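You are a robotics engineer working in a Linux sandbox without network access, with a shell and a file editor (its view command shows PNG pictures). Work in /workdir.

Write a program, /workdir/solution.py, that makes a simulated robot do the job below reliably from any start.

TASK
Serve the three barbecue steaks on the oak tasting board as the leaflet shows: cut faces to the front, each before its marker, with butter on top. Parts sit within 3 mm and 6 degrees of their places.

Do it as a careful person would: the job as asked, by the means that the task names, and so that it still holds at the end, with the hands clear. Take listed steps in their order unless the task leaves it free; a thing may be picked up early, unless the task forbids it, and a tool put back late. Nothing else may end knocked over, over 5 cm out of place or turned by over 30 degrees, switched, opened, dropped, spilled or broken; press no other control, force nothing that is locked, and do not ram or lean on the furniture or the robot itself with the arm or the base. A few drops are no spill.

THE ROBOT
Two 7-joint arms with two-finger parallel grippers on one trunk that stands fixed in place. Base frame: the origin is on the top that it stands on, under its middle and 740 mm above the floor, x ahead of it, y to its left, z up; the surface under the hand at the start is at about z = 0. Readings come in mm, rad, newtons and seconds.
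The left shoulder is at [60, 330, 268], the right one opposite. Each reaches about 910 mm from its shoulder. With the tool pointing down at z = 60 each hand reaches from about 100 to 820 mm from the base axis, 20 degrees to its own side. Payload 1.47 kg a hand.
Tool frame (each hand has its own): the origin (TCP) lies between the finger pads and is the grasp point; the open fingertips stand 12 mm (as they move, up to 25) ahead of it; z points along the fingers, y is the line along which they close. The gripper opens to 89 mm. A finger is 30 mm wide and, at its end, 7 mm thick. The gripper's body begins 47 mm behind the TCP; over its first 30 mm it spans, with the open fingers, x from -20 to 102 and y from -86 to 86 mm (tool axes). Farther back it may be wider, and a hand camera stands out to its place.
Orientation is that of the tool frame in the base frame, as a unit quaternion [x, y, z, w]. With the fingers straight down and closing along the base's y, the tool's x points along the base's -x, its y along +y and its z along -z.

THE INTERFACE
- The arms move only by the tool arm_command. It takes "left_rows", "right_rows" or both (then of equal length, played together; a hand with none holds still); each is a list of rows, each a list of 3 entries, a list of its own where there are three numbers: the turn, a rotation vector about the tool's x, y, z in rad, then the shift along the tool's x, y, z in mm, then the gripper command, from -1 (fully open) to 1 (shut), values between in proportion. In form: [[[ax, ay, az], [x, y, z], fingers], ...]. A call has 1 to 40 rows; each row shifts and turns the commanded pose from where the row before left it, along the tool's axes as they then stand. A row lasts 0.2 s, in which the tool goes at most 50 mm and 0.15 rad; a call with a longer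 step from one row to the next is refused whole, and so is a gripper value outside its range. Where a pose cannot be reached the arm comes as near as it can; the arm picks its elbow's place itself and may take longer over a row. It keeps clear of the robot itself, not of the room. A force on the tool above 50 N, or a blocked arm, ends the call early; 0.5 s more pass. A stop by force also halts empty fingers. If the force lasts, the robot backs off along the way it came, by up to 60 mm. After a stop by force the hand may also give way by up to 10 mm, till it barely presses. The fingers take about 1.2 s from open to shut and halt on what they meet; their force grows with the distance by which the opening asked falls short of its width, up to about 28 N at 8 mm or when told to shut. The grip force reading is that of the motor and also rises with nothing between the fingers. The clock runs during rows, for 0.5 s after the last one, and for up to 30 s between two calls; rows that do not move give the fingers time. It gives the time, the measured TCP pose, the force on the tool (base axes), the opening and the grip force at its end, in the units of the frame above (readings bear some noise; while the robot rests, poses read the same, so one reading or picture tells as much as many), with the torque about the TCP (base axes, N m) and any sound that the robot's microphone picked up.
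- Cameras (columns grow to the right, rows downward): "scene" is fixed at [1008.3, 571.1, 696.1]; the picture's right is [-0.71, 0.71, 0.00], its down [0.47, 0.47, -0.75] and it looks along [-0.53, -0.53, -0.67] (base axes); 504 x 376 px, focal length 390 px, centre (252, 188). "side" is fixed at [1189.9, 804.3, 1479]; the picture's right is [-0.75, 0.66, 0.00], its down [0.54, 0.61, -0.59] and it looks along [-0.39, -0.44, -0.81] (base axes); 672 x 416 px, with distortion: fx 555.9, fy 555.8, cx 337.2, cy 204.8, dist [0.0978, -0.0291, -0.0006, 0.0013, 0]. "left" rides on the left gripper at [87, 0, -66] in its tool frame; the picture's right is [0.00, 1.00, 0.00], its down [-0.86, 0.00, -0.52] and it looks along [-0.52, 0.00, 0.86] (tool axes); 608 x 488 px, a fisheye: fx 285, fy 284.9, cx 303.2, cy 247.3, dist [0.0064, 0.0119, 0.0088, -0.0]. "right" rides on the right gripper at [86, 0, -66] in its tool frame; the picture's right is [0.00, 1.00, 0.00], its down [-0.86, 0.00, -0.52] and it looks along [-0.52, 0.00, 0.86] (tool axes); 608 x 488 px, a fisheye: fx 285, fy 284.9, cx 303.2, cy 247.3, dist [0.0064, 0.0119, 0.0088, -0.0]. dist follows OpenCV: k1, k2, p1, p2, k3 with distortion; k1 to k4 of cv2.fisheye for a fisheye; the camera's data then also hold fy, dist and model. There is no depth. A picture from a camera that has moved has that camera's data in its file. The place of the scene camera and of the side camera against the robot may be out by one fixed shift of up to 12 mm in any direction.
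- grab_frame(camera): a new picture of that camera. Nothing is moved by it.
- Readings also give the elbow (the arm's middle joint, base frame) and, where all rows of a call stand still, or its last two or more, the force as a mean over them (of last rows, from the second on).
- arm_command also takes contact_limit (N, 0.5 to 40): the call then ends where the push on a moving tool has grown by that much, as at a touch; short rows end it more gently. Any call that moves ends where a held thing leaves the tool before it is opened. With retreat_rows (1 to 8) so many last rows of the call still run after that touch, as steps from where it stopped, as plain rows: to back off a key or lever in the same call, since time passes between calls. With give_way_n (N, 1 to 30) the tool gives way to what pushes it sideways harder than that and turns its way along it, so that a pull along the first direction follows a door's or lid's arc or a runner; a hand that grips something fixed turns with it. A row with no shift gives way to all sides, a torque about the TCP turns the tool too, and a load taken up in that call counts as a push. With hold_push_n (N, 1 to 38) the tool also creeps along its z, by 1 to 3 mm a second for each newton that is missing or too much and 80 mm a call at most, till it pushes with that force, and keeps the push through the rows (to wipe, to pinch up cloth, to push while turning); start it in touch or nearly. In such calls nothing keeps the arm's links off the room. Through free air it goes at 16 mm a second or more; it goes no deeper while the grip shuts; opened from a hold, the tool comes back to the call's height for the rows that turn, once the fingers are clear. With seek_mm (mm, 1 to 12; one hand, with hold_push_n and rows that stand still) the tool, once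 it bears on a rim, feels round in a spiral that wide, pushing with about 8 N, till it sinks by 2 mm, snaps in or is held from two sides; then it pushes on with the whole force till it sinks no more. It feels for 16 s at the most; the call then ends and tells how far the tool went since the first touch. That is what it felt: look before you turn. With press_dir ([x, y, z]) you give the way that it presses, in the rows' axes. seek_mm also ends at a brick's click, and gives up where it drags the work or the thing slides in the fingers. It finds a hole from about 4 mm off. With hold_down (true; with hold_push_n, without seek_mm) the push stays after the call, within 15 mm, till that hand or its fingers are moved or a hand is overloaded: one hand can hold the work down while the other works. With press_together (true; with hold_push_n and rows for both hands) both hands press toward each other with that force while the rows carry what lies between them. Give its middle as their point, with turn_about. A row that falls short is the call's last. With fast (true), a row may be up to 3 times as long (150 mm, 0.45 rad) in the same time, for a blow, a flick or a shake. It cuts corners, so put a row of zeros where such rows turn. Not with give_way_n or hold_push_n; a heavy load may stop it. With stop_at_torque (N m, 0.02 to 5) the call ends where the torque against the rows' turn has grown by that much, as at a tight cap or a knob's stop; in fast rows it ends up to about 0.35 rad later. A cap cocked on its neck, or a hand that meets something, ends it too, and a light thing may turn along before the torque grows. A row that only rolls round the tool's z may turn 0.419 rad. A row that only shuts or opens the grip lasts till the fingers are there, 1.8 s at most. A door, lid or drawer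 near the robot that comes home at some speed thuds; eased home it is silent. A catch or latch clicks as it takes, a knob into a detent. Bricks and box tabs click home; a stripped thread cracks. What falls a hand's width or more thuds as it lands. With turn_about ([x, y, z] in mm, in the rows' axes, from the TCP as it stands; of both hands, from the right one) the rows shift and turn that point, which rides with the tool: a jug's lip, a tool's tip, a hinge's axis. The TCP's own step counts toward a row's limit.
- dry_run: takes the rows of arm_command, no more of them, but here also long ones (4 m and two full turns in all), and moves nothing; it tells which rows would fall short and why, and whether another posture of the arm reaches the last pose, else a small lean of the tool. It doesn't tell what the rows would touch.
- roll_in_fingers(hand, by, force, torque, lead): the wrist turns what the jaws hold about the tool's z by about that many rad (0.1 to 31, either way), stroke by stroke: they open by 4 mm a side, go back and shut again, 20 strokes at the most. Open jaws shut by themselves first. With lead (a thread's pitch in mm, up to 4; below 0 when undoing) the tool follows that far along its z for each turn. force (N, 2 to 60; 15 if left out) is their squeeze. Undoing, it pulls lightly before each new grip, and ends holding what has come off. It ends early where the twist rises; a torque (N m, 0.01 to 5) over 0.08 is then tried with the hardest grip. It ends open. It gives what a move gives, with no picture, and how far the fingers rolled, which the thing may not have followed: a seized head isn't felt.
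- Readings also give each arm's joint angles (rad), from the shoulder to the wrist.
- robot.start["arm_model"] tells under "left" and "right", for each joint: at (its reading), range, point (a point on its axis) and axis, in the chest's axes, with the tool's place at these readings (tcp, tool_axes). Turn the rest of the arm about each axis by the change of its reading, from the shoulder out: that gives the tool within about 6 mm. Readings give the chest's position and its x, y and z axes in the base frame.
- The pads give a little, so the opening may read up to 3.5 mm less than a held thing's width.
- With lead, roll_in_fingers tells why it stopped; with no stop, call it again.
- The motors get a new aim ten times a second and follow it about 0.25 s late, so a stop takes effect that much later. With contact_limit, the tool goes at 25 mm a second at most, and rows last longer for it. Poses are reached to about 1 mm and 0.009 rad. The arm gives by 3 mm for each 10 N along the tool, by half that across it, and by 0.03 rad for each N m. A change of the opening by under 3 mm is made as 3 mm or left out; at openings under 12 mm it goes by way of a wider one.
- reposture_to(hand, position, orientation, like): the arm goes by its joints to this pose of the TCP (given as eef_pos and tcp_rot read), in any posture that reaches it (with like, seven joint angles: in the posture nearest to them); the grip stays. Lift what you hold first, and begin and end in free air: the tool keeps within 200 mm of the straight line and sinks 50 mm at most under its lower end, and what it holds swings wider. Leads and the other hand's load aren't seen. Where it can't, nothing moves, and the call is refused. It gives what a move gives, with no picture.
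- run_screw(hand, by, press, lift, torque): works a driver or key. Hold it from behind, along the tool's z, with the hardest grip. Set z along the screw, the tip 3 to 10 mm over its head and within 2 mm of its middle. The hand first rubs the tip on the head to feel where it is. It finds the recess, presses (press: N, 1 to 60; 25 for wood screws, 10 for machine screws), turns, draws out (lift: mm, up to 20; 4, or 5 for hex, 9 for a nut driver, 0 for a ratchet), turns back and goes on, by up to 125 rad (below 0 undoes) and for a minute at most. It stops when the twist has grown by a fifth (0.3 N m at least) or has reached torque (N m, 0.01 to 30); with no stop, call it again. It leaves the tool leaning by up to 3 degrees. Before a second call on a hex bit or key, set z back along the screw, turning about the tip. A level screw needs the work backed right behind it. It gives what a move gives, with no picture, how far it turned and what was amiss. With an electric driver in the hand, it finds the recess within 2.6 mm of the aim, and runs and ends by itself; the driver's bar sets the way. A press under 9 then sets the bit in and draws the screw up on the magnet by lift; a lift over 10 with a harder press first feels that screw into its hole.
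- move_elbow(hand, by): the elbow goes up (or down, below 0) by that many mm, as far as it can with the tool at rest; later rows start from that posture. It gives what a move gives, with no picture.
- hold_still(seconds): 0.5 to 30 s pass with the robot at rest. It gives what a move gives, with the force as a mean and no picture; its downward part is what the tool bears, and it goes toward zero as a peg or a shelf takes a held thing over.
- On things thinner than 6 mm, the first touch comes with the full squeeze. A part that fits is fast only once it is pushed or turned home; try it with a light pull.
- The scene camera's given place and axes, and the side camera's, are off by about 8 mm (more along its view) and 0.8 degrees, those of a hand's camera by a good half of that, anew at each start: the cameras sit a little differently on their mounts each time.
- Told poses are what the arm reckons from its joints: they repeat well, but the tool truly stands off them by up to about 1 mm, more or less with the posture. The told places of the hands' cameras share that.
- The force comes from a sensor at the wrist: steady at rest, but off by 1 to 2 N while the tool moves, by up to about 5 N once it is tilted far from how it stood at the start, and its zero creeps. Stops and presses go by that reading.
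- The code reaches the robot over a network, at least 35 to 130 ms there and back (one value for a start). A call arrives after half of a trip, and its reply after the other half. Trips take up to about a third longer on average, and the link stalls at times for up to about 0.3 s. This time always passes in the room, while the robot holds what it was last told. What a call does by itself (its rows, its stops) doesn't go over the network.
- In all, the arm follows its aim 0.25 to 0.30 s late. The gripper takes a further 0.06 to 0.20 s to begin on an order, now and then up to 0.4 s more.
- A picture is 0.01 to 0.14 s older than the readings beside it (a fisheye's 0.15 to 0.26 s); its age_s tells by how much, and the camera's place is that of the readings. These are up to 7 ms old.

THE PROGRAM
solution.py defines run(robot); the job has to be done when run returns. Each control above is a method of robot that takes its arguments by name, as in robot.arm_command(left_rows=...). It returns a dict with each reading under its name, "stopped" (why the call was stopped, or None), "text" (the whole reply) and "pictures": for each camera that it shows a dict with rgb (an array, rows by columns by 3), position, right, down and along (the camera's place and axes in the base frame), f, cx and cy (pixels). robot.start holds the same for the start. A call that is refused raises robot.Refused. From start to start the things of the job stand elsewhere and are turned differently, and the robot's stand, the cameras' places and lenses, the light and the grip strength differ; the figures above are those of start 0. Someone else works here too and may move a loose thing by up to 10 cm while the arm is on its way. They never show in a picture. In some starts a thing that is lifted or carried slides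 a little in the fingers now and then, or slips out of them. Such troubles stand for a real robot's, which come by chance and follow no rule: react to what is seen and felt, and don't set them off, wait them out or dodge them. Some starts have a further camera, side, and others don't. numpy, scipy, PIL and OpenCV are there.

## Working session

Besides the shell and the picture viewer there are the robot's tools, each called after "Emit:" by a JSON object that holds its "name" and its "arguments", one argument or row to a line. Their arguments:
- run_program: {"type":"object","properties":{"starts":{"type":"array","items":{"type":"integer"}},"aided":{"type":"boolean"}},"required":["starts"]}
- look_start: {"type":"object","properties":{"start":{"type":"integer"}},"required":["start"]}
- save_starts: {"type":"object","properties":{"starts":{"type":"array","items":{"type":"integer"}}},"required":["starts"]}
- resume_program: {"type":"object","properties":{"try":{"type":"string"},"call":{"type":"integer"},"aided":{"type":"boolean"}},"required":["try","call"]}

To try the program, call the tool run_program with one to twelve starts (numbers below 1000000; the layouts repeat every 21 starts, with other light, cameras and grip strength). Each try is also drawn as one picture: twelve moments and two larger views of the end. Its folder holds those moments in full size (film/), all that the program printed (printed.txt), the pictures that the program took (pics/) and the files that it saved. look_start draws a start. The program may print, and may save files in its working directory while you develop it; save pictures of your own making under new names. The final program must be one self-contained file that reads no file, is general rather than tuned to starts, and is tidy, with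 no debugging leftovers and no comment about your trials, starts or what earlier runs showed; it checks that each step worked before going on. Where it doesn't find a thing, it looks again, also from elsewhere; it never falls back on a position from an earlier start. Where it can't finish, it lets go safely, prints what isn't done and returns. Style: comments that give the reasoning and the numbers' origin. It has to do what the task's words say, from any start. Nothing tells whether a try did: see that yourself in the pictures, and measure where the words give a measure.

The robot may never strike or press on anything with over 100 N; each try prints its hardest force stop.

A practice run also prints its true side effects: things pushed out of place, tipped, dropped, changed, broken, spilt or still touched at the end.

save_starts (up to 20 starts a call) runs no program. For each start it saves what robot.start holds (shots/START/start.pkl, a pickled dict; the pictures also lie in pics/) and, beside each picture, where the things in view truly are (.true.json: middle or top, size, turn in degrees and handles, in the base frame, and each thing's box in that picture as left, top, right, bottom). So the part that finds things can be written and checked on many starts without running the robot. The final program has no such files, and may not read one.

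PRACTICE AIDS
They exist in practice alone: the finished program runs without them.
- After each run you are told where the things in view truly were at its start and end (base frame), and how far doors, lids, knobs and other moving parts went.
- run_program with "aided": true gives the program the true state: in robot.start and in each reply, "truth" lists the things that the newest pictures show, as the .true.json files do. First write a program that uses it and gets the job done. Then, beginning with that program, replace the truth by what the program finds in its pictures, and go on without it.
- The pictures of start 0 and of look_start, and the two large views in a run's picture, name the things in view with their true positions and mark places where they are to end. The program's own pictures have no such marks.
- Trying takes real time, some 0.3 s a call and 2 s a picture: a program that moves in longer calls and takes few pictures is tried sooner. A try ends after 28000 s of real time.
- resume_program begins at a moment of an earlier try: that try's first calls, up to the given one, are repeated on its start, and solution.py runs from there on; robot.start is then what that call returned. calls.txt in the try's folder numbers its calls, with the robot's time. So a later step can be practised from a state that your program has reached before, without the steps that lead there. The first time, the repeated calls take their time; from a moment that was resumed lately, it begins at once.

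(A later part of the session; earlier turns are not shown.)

View /workdir/start0/pics/000_side.png

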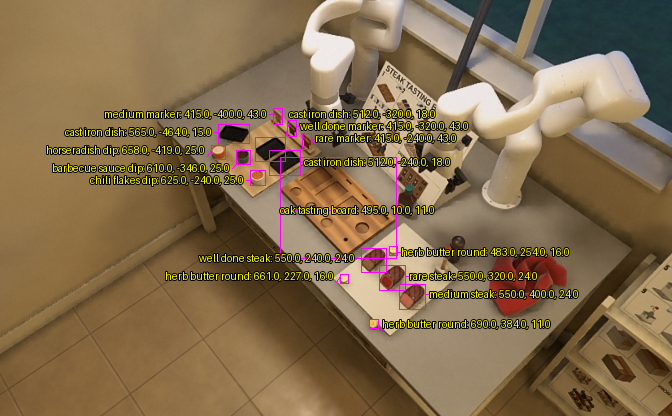

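```bash
cd /workdir && ls runs v | head -150; cut -c1-230 runs/011_start0/log.txt | head -120
```

```text
runs:
003_start0
004_start0
005_start0
006_start0
007_start21
008_start0
008_start10
009_start1
009_start11
009_start12
009_start13
009_start2
009_start3
009_start4
009_start5
009_start6
009_start7
009_start8
009_start9
010_start14
010_start15
010_start16
010_start17
010_start18
010_start19
010_start20
011_start0
012_start0
013_start0

v:
arm1.png
arm2.png
c2_a.png
c2_grip.png
c2_held.png
c2_s10.png
c2_scenes.png
c2_shape1.png
c2_shape2.png
c2_shape3.png
c2_t4.png
c2_t5.png
c3_col.png
c3_plan.png
c3_t12.png
c3_t13.png
c3_t9.png
cal1.pkl
col.pkl
flecks1.png
found0.pkl
found1.pkl
found10.pkl
found11.pkl
found12.pkl
found13.pkl
found14.pkl
found15.pkl
found16.pkl
found17.pkl
found18.pkl
found19.pkl
found2.pkl
found20.pkl
found3.pkl
found4.pkl
found5.pkl
found6.pkl
found7.pkl
found8.pkl
found9.pkl
inhand1.png
mount0.pkl
mounts.pkl
o1.txt
o2.txt
p1.png
p2.png
p3.png
poses.pkl
rooms1.png
seek1.png
sill1.png
solution_011.py
src_011
t11_a.txt
truth.txt
54 91s survey things=[table@([0.0 0.0 0.0][0.0 0.0 0.0]), board@([495.6 9.4 -0.2][-0.2 0.1 88.3]), cloth@([0.0 0.0 0.0][0.0 0.0 0.0]), leaflet@([275.8 16.4 3.2][-0.4 -0.3 85.3]), pine tray@([529.8 -320.4 -0.2][-0.1 0.1 89.8]), whi
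61 132s inspect thing=dish@([564.8 -463.1 6.8][2.5 9.2 -152.6]) share=0.70 odds=2.43 views=[#16, #17]
64 138s grip thing=dish@([564.8 -463.1 6.8][2.5 9.2 -152.6]) miss=[0.1 -0.4 -0.5] opening=58.00 squeeze=28.10 force=[0.2 -0.2 0.3]
68 146s sight thing=dish@([481.4 -112.6 34.9][0.4 0.4 88.0]) board=0.64 dboard=([-0.4 -0.4 0.4][0.1 -0.1 -0.4]) share=0.29 dheld=([0.6 0.0 -0.1][-0.0 -0.6 0.0]) views=[#18]
71 150s put thing=dish@([479.5 -112.5 16.0][-0.1 -0.1 88.0]) miss=[0.2 -0.1] free=False at=([-0.0 0.2 -1.5][-0.2 -0.1 0.1]) force=[0.0 0.1 -2.0]
79 158s check thing=dish@([479.7 -112.5 15.8][-0.4 0.5 87.9]) share=0.75 at=([-122.2 12.1 15.3][-0.0 0.5 -0.1]) views=[#19, #20]
85 165s inspect thing=dish@([511.7 -320.6 8.7][0.0 0.0 89.7]) share=0.61 odds=1.86 views=[#21, #22]
89 172s grip thing=dish@([511.7 -320.6 8.7][0.0 0.0 89.7]) miss=[-0.0 0.2 0.4] opening=58.00 squeeze=22.80 force=[0.2 0.5 0.2]
93 179s sight thing=dish@([482.1 -32.2 34.9][-0.1 0.3 88.0]) board=0.77 dboard=([-0.2 0.1 0.2][0.2 -0.1 -0.3]) share=0.53 dheld=([-0.6 -0.0 -0.3][-0.0 -0.1 0.0]) views=[#23]
98 185s put thing=dish@([482.2 -32.2 21.1][-0.1 0.3 88.0]) miss=[-0.1 -0.2] free=False at=([0.2 -0.1 3.9][-0.1 0.1 0.1]) force=[0.1 0.1 -2.2]
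106 193s check thing=dish@([482.6 -32.2 15.9][-0.2 0.1 87.9]) share=0.81 at=([-41.8 11.7 15.4][-0.2 0.1 -0.1]) views=[#24, #25]
112 200s inspect thing=dish@([511.7 -240.6 8.5][0.0 0.0 89.7]) share=0.73 odds=1.76 views=[#26, #27]
116 207s grip thing=dish@([511.7 -240.6 8.5][0.0 0.0 89.7]) miss=[0.1 -0.1 -0.3] opening=58.00 squeeze=22.30 force=[-0.3 0.1 0.1]
120 214s sight thing=dish@([483.2 48.1 34.6][0.0 0.2 88.5]) board=0.79 dboard=([-0.3 0.2 0.6][0.2 -0.1 -0.3]) share=0.53 dheld=([-0.7 0.0 -0.7][-0.0 -0.0 -0.0]) views=[#28]
127 221s put thing=dish@([484.6 48.3 21.3][0.0 0.2 88.1]) miss=[-0.0 -0.5] free=False at=([0.7 0.3 4.0][-0.0 0.0 0.1]) force=[0.0 0.2 -2.3]
135 230s check thing=dish@([485.1 48.1 16.0][-0.2 -0.3 87.9]) share=0.80 at=([38.6 11.5 15.5][-0.4 -0.1 -0.1]) views=[#29, #30]
142 241s inspect thing=rare steak@([550.6 319.7 8.8][-0.0 0.0 90.1]) share=0.58 odds=1.49 views=[#31, #32]
148 249s grip thing=rare steak@([550.6 319.7 8.8][-0.0 0.0 90.1]) miss=[0.1 0.2 -0.4] opening=43.20 squeeze=5.00 force=[-0.8 0.3 0.4]
152 257s sight thing=rare steak@([480.5 -112.7 47.1][0.8 1.1 88.4]) board=0.75 dboard=([-0.5 0.0 0.3][-0.0 -0.1 0.0]) share=0.48 dheld=([0.4 0.0 -0.2][-0.0 -1.4 0.0]) views=[#33]
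159 265s put thing=rare steak@([480.2 -112.1 20.7][0.2 0.4 88.4]) miss=[-0.1 -0.2] free=True at=([0.5 -0.2 0.4][0.5 -0.0 0.1]) force=[-0.6 0.1 -0.8]
167 274s check thing=rare steak@([481.2 -112.1 21.1][-0.1 -2.1 88.8]) share=0.56 at=([-121.7 10.6 21.1][-1.3 -1.4 0.4]) views=[#34, #35]
173 282s inspect thing=medium steak@([550.7 399.4 8.7][-0.0 0.0 90.8]) share=0.54 odds=1.46 views=[#36, #37]
177 288s grip thing=medium steak@([550.7 399.4 8.7][-0.0 0.0 90.8]) miss=[-0.2 0.0 -0.3] opening=43.20 squeeze=5.90 force=[-0.9 0.2 0.2]
181 297s sight thing=medium steak@([482.6 -32.4 49.2][0.7 1.5 88.2]) board=0.78 dboard=([-0.1 -0.2 0.5][0.0 -0.1 0.0]) share=0.53 dheld=([0.2 0.0 -0.4][-0.0 -1.5 -0.0]) views=[#38]
188 305s put thing=medium steak@([482.0 -32.7 20.1][-0.2 0.1 88.3]) miss=[0.4 0.3] free=True at=([-0.4 0.5 -0.3][-0.0 0.1 -0.0]) force=[-0.8 0.2 -0.6]
196 314s check thing=medium steak@([482.4 -32.5 21.2][1.2 -1.6 88.6]) share=0.55 at=([-42.1 12.0 21.0][-0.1 -1.9 0.3]) views=[#39, #40]
202 321s inspect thing=well steak@([550.6 239.5 8.9][-0.0 -0.0 89.9]) share=0.70 odds=1.23 views=[#41, #42]
206 328s grip thing=well steak@([550.6 239.5 8.9][-0.0 -0.0 89.9]) miss=[0.3 -0.1 -0.6] opening=43.20 squeeze=5.40 force=[-0.3 0.3 0.7]
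210 334s sight thing=well steak@([484.1 47.9 47.2][1.0 1.0 88.3]) board=0.78 dboard=([-0.2 -0.3 0.2][0.0 -0.1 0.0]) share=0.55 dheld=([0.0 0.0 -0.0][-0.0 -1.3 0.0]) views=[#43]
217 343s put thing=well steak@([485.1 47.4 20.3][0.3 0.5 88.3]) miss=[0.2 0.3] free=True at=([-0.1 -0.1 0.3][0.5 0.0 -0.0]) force=[-0.7 0.4 -0.4]
225 352s check thing=well steak@([487.2 47.8 21.3][0.3 -1.4 87.8]) share=0.52 at=([38.3 10.0 21.2][-0.6 -1.3 -0.5]) views=[#44, #45]
231 359s inspect thing=butter@([483.0 254.0 9.0][0.0 0.0 106.9]) share=0.76 odds=2.54 views=[#46, #47]
239 368s grip thing=butter@([483.0 254.0 9.0][0.0 0.0 106.9]) miss=[-0.1 -0.3 -0.1] opening=22.40 squeeze=4.30 force=[-0.4 0.7 0.2]
243 376s sight thing=butter@([476.4 -111.5 60.8][-0.8 -0.1 43.6]) board=0.72 dboard=([-0.0 0.5 0.2][0.0 -0.2 0.1]) share=0.37 dheld=([-0.7 0.0 0.1][-0.0 0.8 0.0]) views=[#48]
246 380s put thing=butter@([474.8 -111.9 48.8][0.2 0.2 43.6]) miss=[-0.0 -0.1] free=True at=([0.2 0.1 0.3][0.2 0.1 0.2]) force=[-0.6 0.6 -0.1]
254 388s check thing=butter@([475.4 -113.1 49.2][0.6 0.8 43.1]) share=0.81 at=([-122.9 16.4 49.0][1.1 0.2 -45.2]) views=[#49, #50]
260 396s inspect thing=butter@([661.0 226.5 8.7][0.0 0.0 113.6]) share=0.65 odds=2.42 views=[#51, #52]
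266 404s grip thing=butter@([661.0 226.5 8.7][0.0 0.0 113.6]) miss=[0.5 0.5 0.2] opening=22.90 squeeze=2.90 force=[-0.5 0.6 0.5]
270 412s sight thing=butter@([478.5 -32.8 59.6][-1.9 -0.9 43.6]) board=0.75 dboard=([-0.4 -0.0 0.5][-0.1 -0.2 0.1]) share=0.30 dheld=([0.4 0.0 0.4][-0.0 1.7 0.0]) views=[#53]
277 418s put thing=butter@([477.8 -32.6 49.3][-0.3 -0.2 43.6]) miss=[-0.3 -0.1] free=True at=([0.2 -0.4 0.5][-0.2 0.1 0.2]) force=[-0.4 0.2 0.5]
285 427s check thing=butter@([477.6 -33.1 49.7][-0.8 1.8 42.9]) share=0.74 at=([-42.7 16.9 49.4][0.9 1.8 -45.5]) views=[#54, #55]
289 REPLY stopped in row 5 (left hand): the arm was blocked (upper arm on something outside); the commanded pose is now the measured one []
289 434s trouble text=the left arm was stopped: stopped in row 5 (left hand): the arm was blocked (upper arm on something outside); the commanded pose is now the measured one
293 REPLY stopped in row 5 (left hand): the arm was blocked (upper arm on something outside); the commanded pose is now the measured one []
293 439s trouble text=the left arm was stopped: stopped in row 5 (left hand): the arm was blocked (upper arm on something outside); the commanded pose is now the measured one
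297 REPLY stopped in row 5 (left hand): the arm was blocked (upper arm on something outside); the commanded pose is now the measured one []
297 444s trouble text=the left arm was stopped: stopped in row 5 (left hand): the arm was blocked (upper arm on something outside); the commanded pose is now the measured one
299 REPLY stopped in row 8 (right hand): the arm was blocked (upper arm on something outside); the commanded pose is now the measured one []
299 451s trouble text=the right arm was stopped: stopped in row 8 (right hand): the arm was blocked (upper arm on something outside); the commanded pose is now the measured one
300 REPLY stopped in row 7 (right hand): the arm was blocked; the commanded pose is now the measured one []
300 454s trouble text=the right arm was stopped: stopped in row 7 (right hand): the arm was blocked; the commanded pose is now the measured one
306 461s inspect thing=rare marker@([415.1 -240.4 11.5][0.2 -0.3 90.0]) share=0.74 odds=1.86 views=[#59, #60]
309 466s grip thing=rare marker@([415.1 -240.4 11.5][0.2 -0.3 90.0]) miss=[-0.2 0.0 -0.5] opening=3.90 squeeze=26.10 force=[-0.1 0.3 -0.2]
313 473s sight thing=rare marker@([406.5 -109.8 34.0][0.3 0.3 -91.8]) board=0.65 dboard=([-0.3 -0.8 -0.0][0.0 -0.0 -0.3]) share=0.52 dheld=([-0.3 0.0 -0.0][-0.0 0.4 0.0]) views=[#61]
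320 482s put thing=rare marker@([406.3 -109.7 6.7][0.2 -0.4 -92.3]) miss=[0.2 0.4] free=False at=([-0.1 0.1 -1.4][0.3 0.1 -0.2]) force=[0.0 0.4 0.7]
328 491s check thing=rare marker@([406.3 -110.1 7.0][0.2 0.4 -91.9]) share=0.71 at=([-121.9 85.8 6.6][1.0 0.1 -179.9]) views=[#62, #63]
334 501s inspect thing=medium marker@([414.6 -399.9 11.9][0.1 0.0 89.9]) share=0.74 odds=2.16 views=[#64, #65]
337 507s grip thing=medium marker@([414.6 -399.9 11.9][0.1 0.0 89.9]) miss=[0.1 0.1 -0.0] opening=3.90 squeeze=25.90 force=[-0.3 0.3 -0.2]
341 517s sight thing=medium marker@([407.4 -29.8 33.8][0.2 -0.1 -91.6]) board=0.66 dboard=([-0.8 -0.2 0.1][-0.1 0.0 -0.4]) share=0.61 dheld=([0.4 0.0 0.0][-0.0 0.3 0.0]) views=[#66]
344 523s put thing=medium marker@([408.3 -30.1 6.8][-0.4 0.1 -92.1]) miss=[0.2 -0.1] free=False at=([-0.2 -0.0 -1.2][-0.4 -0.0 -0.0]) force=[-0.2 0.4 0.5]
352 532s check thing=medium marker@([408.9 -30.1 7.5][0.3 -0.1 -91.8]) share=0.65 at=([-42.3 85.8 7.0][0.6 -0.5 -179.8]) views=[#67, #68]
353 REPLY stopped in row 10 (right hand): the arm was blocked (upper arm on something outside); the commanded pose is now the measured one []
353 536s trouble text=the right arm was stopped: stopped in row 10 (right hand): the arm was blocked (upper arm on something outside); the commanded pose is now the measured one
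354 REPLY stopped in row 3 (right hand): the arm was blocked (upper arm on something outside); the commanded pose is now the measured one []
354 537s trouble text=the right arm was stopped: stopped in row 3 (right hand): the arm was blocked (upper arm on something outside); the commanded pose is now the measured one
355 REPLY stopped in row 2 (right hand): the arm was blocked (upper arm on something outside); the commanded pose is now the measured one []
355 539s trouble text=the right arm was stopped: stopped in row 2 (right hand): the arm was blocked (upper arm on something outside); the commanded pose is now the measured one
361 547s inspect thing=barbecue dip@([609.5 -346.9 8.7][-0.0 0.0 63.5]) share=0.55 odds=0.71 views=[#69, #70]
374 561s grip thing=barbecue dip@([609.5 -346.9 8.7][-0.0 0.0 63.5]) miss=[-0.1 0.6 -0.1] opening=43.70 squeeze=24.70 force=[-0.1 0.4 0.0]
378 568s sight thing=barbecue dip@([566.3 -114.3 34.1][-0.2 0.6 118.1]) board=0.67 dboard=([-0.0 0.1 0.1][0.1 -0.1 -0.3]) share=0.50 dheld=([0.4 0.0 -0.5][-0.0 -0.4 -0.0]) views=[#71]
385 576s put thing=barbecue dip@([565.2 -115.0 14.3][-0.4 0.0 118.1]) miss=[-0.1 -0.2] free=False at=([0.1 -0.1 1.3][-0.3 0.2 0.1]) force=[0.4 0.4 0.0]
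393 585s check thing=barbecue dip@([564.4 -114.9 13.9][1.2 0.2 117.0]) share=0.56 at=([-121.7 -73.2 13.8][0.8 -0.7 29.1]) views=[#72, #73]
399 592s inspect thing=chili dip@([624.4 -241.0 8.5][-0.0 0.0 10.3]) share=0.49 odds=1.08 views=[#74, #75]
408 602s grip thing=chili dip@([624.4 -241.0 8.5][-0.0 0.0 10.3]) miss=[-0.0 -0.1 0.0] opening=43.20 squeeze=22.30 force=[-0.1 0.3 -0.1]
412 610s sight thing=chili dip@([569.4 -34.8 34.1][-0.1 0.6 118.2]) board=0.67 dboard=([-0.1 -0.0 0.4][0.0 -0.1 -0.2]) share=0.52 dheld=([0.8 0.0 -0.6][-0.0 -0.4 -0.0]) views=[#76]
419 618s put thing=chili dip@([568.7 -34.9 14.2][-0.2 0.1 118.2]) miss=[-0.5 0.4] free=False at=([0.0 -0.5 0.9][-0.0 0.1 0.1]) force=[0.0 0.2 0.0]
427 626s check thing=chili dip@([568.7 -35.3 14.5][-0.1 0.5 117.9]) share=0.61 at=([-41.5 -74.6 14.2][0.3 0.3 29.9]) views=[#77, #78]
433 634s inspect thing=horseradish dip@([657.5 -419.7 8.9][-0.0 0.0 77.0]) share=0.56 odds=1.55 views=[#79, #80]
441 644s grip thing=horseradish dip@([657.5 -419.7 8.9][-0.0 0.0 77.0]) miss=[0.5 -0.3 0.8] opening=43.70 squeeze=21.90 force=[-0.3 0.4 -0.1]
445 653s sight thing=horseradish dip@([572.8 45.6 34.3][-0.2 0.8 118.0]) board=0.65 dboard=([-0.2 0.2 0.8][0.2 -0.1 -0.2]) share=0.44 dheld=([0.6 0.0 -0.7][-0.0 -0.5 -0.0]) views=[#81]
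452 661s put thing=horseradish dip@([571.2 44.5 14.9][0.2 0.2 118.0]) miss=[0.4 -0.4] free=False at=([-0.5 -0.3 1.5][0.1 -0.1 -0.1]) force=[0.1 0.6 -0.2]
460 670s check thing=horseradish dip@([571.9 43.9 14.8][-3.4 -1.4 117.9]) share=0.59 at=([37.7 -75.5 14.8][-3.1 0.9 30.0]) views=[#82, #83]
467 683s inspect thing=bottle@([346.5 172.2 -0.0][-0.0 0.0 -82.2]) share=0.31 odds=1.06 views=[#84, #85]
475 694s grip thing=bottle@([346.5 172.2 -0.0][-0.0 0.0 -82.2]) miss=[1.0 -0.2 -0.8] opening=32.00 squeeze=27.00 force=[0.2 0.0 0.4]
479 700s sight thing=bottle@([427.3 138.5 34.3][1.4 -1.4 88.4]) board=0.65 dboard=([0.5 -0.1 0.3][-0.1 -0.1 -0.0]) share=0.29 dheld=([0.8 0.0 0.0][0.0 -1.9 -0.0]) views=[#86]
485 708s put thing=bottle@([427.3 136.6 8.7][-0.1 -0.3 88.4]) miss=[-0.2 -0.0] free=False at=([0.5 0.3 -3.0][-0.1 -0.2 0.1]) force=[-0.6 0.4 -2.1]
493 717s check thing=bottle@([427.6 133.6 4.9][-0.7 0.4 90.8]) share=0.52 at=([122.6 72.3 5.3][-0.2 0.5 2.5]) views=[#87, #88]
499 727s inspect thing=mill@([358.2 386.9 -0.0][-0.0 0.0 -136.9]) share=0.49 odds=1.14 views=[#89, #90]
512 741s grip thing=mill@([358.2 386.9 -0.0][-0.0 0.0 -136.9]) miss=[0.1 0.8 0.4] opening=38.00 squeeze=20.80 force=[-0.7 0.3 0.7]
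516 748s sight thing=mill@([499.9 132.1 33.9][-0.9 -0.4 73.1]) board=0.64 dboard=([-0.4 -0.7 0.6][0.0 0.1 0.2]) share=0.21 dheld=([0.1 0.0 -0.1][0.0 1.1 -0.0]) views=[#91]
523 755s put thing=mill@([500.4 133.4 21.2][-0.6 0.2 73.1]) miss=[-0.7 -0.3] free=False at=([0.6 -0.6 9.5][-0.2 0.1 -0.4]) force=[-0.2 -0.1 0.2]
531 764s check thing=mill@([502.4 133.5 7.3][-0.7 -1.6 74.1]) share=0.39 at=([124.4 -2.0 7.8][-1.3 -0.7 -14.2]) views=[#92, #93]
537 771s inspect thing=brush@([425.7 400.1 8.5][0.1 0.2 -107.7]) share=0.63 odds=2.01 views=[#94, #95]
545 781s grip thing=brush@([425.7 400.1 8.5][0.1 0.2 -107.7]) miss=[-0.7 -0.4 -0.4] opening=22.90 squeeze=28.40 force=[0.2 0.2 0.6]
549 789s sight thing=brush@([572.5 130.0 33.7][-3.0 -2.0 73.4]) board=0.69 dboard=([-0.6 -0.2 0.1][-0.1 0.0 0.1]) share=0.39 dheld=([-1.5 0.0 0.2][-0.0 3.3 0.0]) views=[#96]
552 791s sight thing=brush@([563.9 132.8 34.0][1.8 1.1 73.5]) board=0.68 dboard=([-0.6 -0.8 -0.3][-0.1 -0.0 0.1]) share=0.36 dheld=([0.2 0.0 0.2][-0.0 -2.3 0.0]) views=[#97]
555 793s sight thing=brush@([572.9 129.5 33.7][-2.6 -1.8 73.5]) board=0.70 dboard=([-0.6 -0.5 -0.2][-0.1 -0.0 0.2]) share=0.40 dheld=([-0.6 0.0 0.2][-0.0 2.5 0.0]) views=[#98]
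563 801s put thing=brush@([567.8 130.7 19.0][-0.3 -0.3 73.5]) miss=[-0.3 -0.4] free=False at=([-0.1 -0.5 19.5][-0.2 -0.1 0.0]) force=[0.1 0.0 0.9]
571 810s check thing=brush@([569.0 134.2 -1.1][-0.1 -4.5 73.5]) share=0.10 at=([127.1 -69.1 -0.4][-2.8 -3.1 -14.9]) views=[#99, #100]
```

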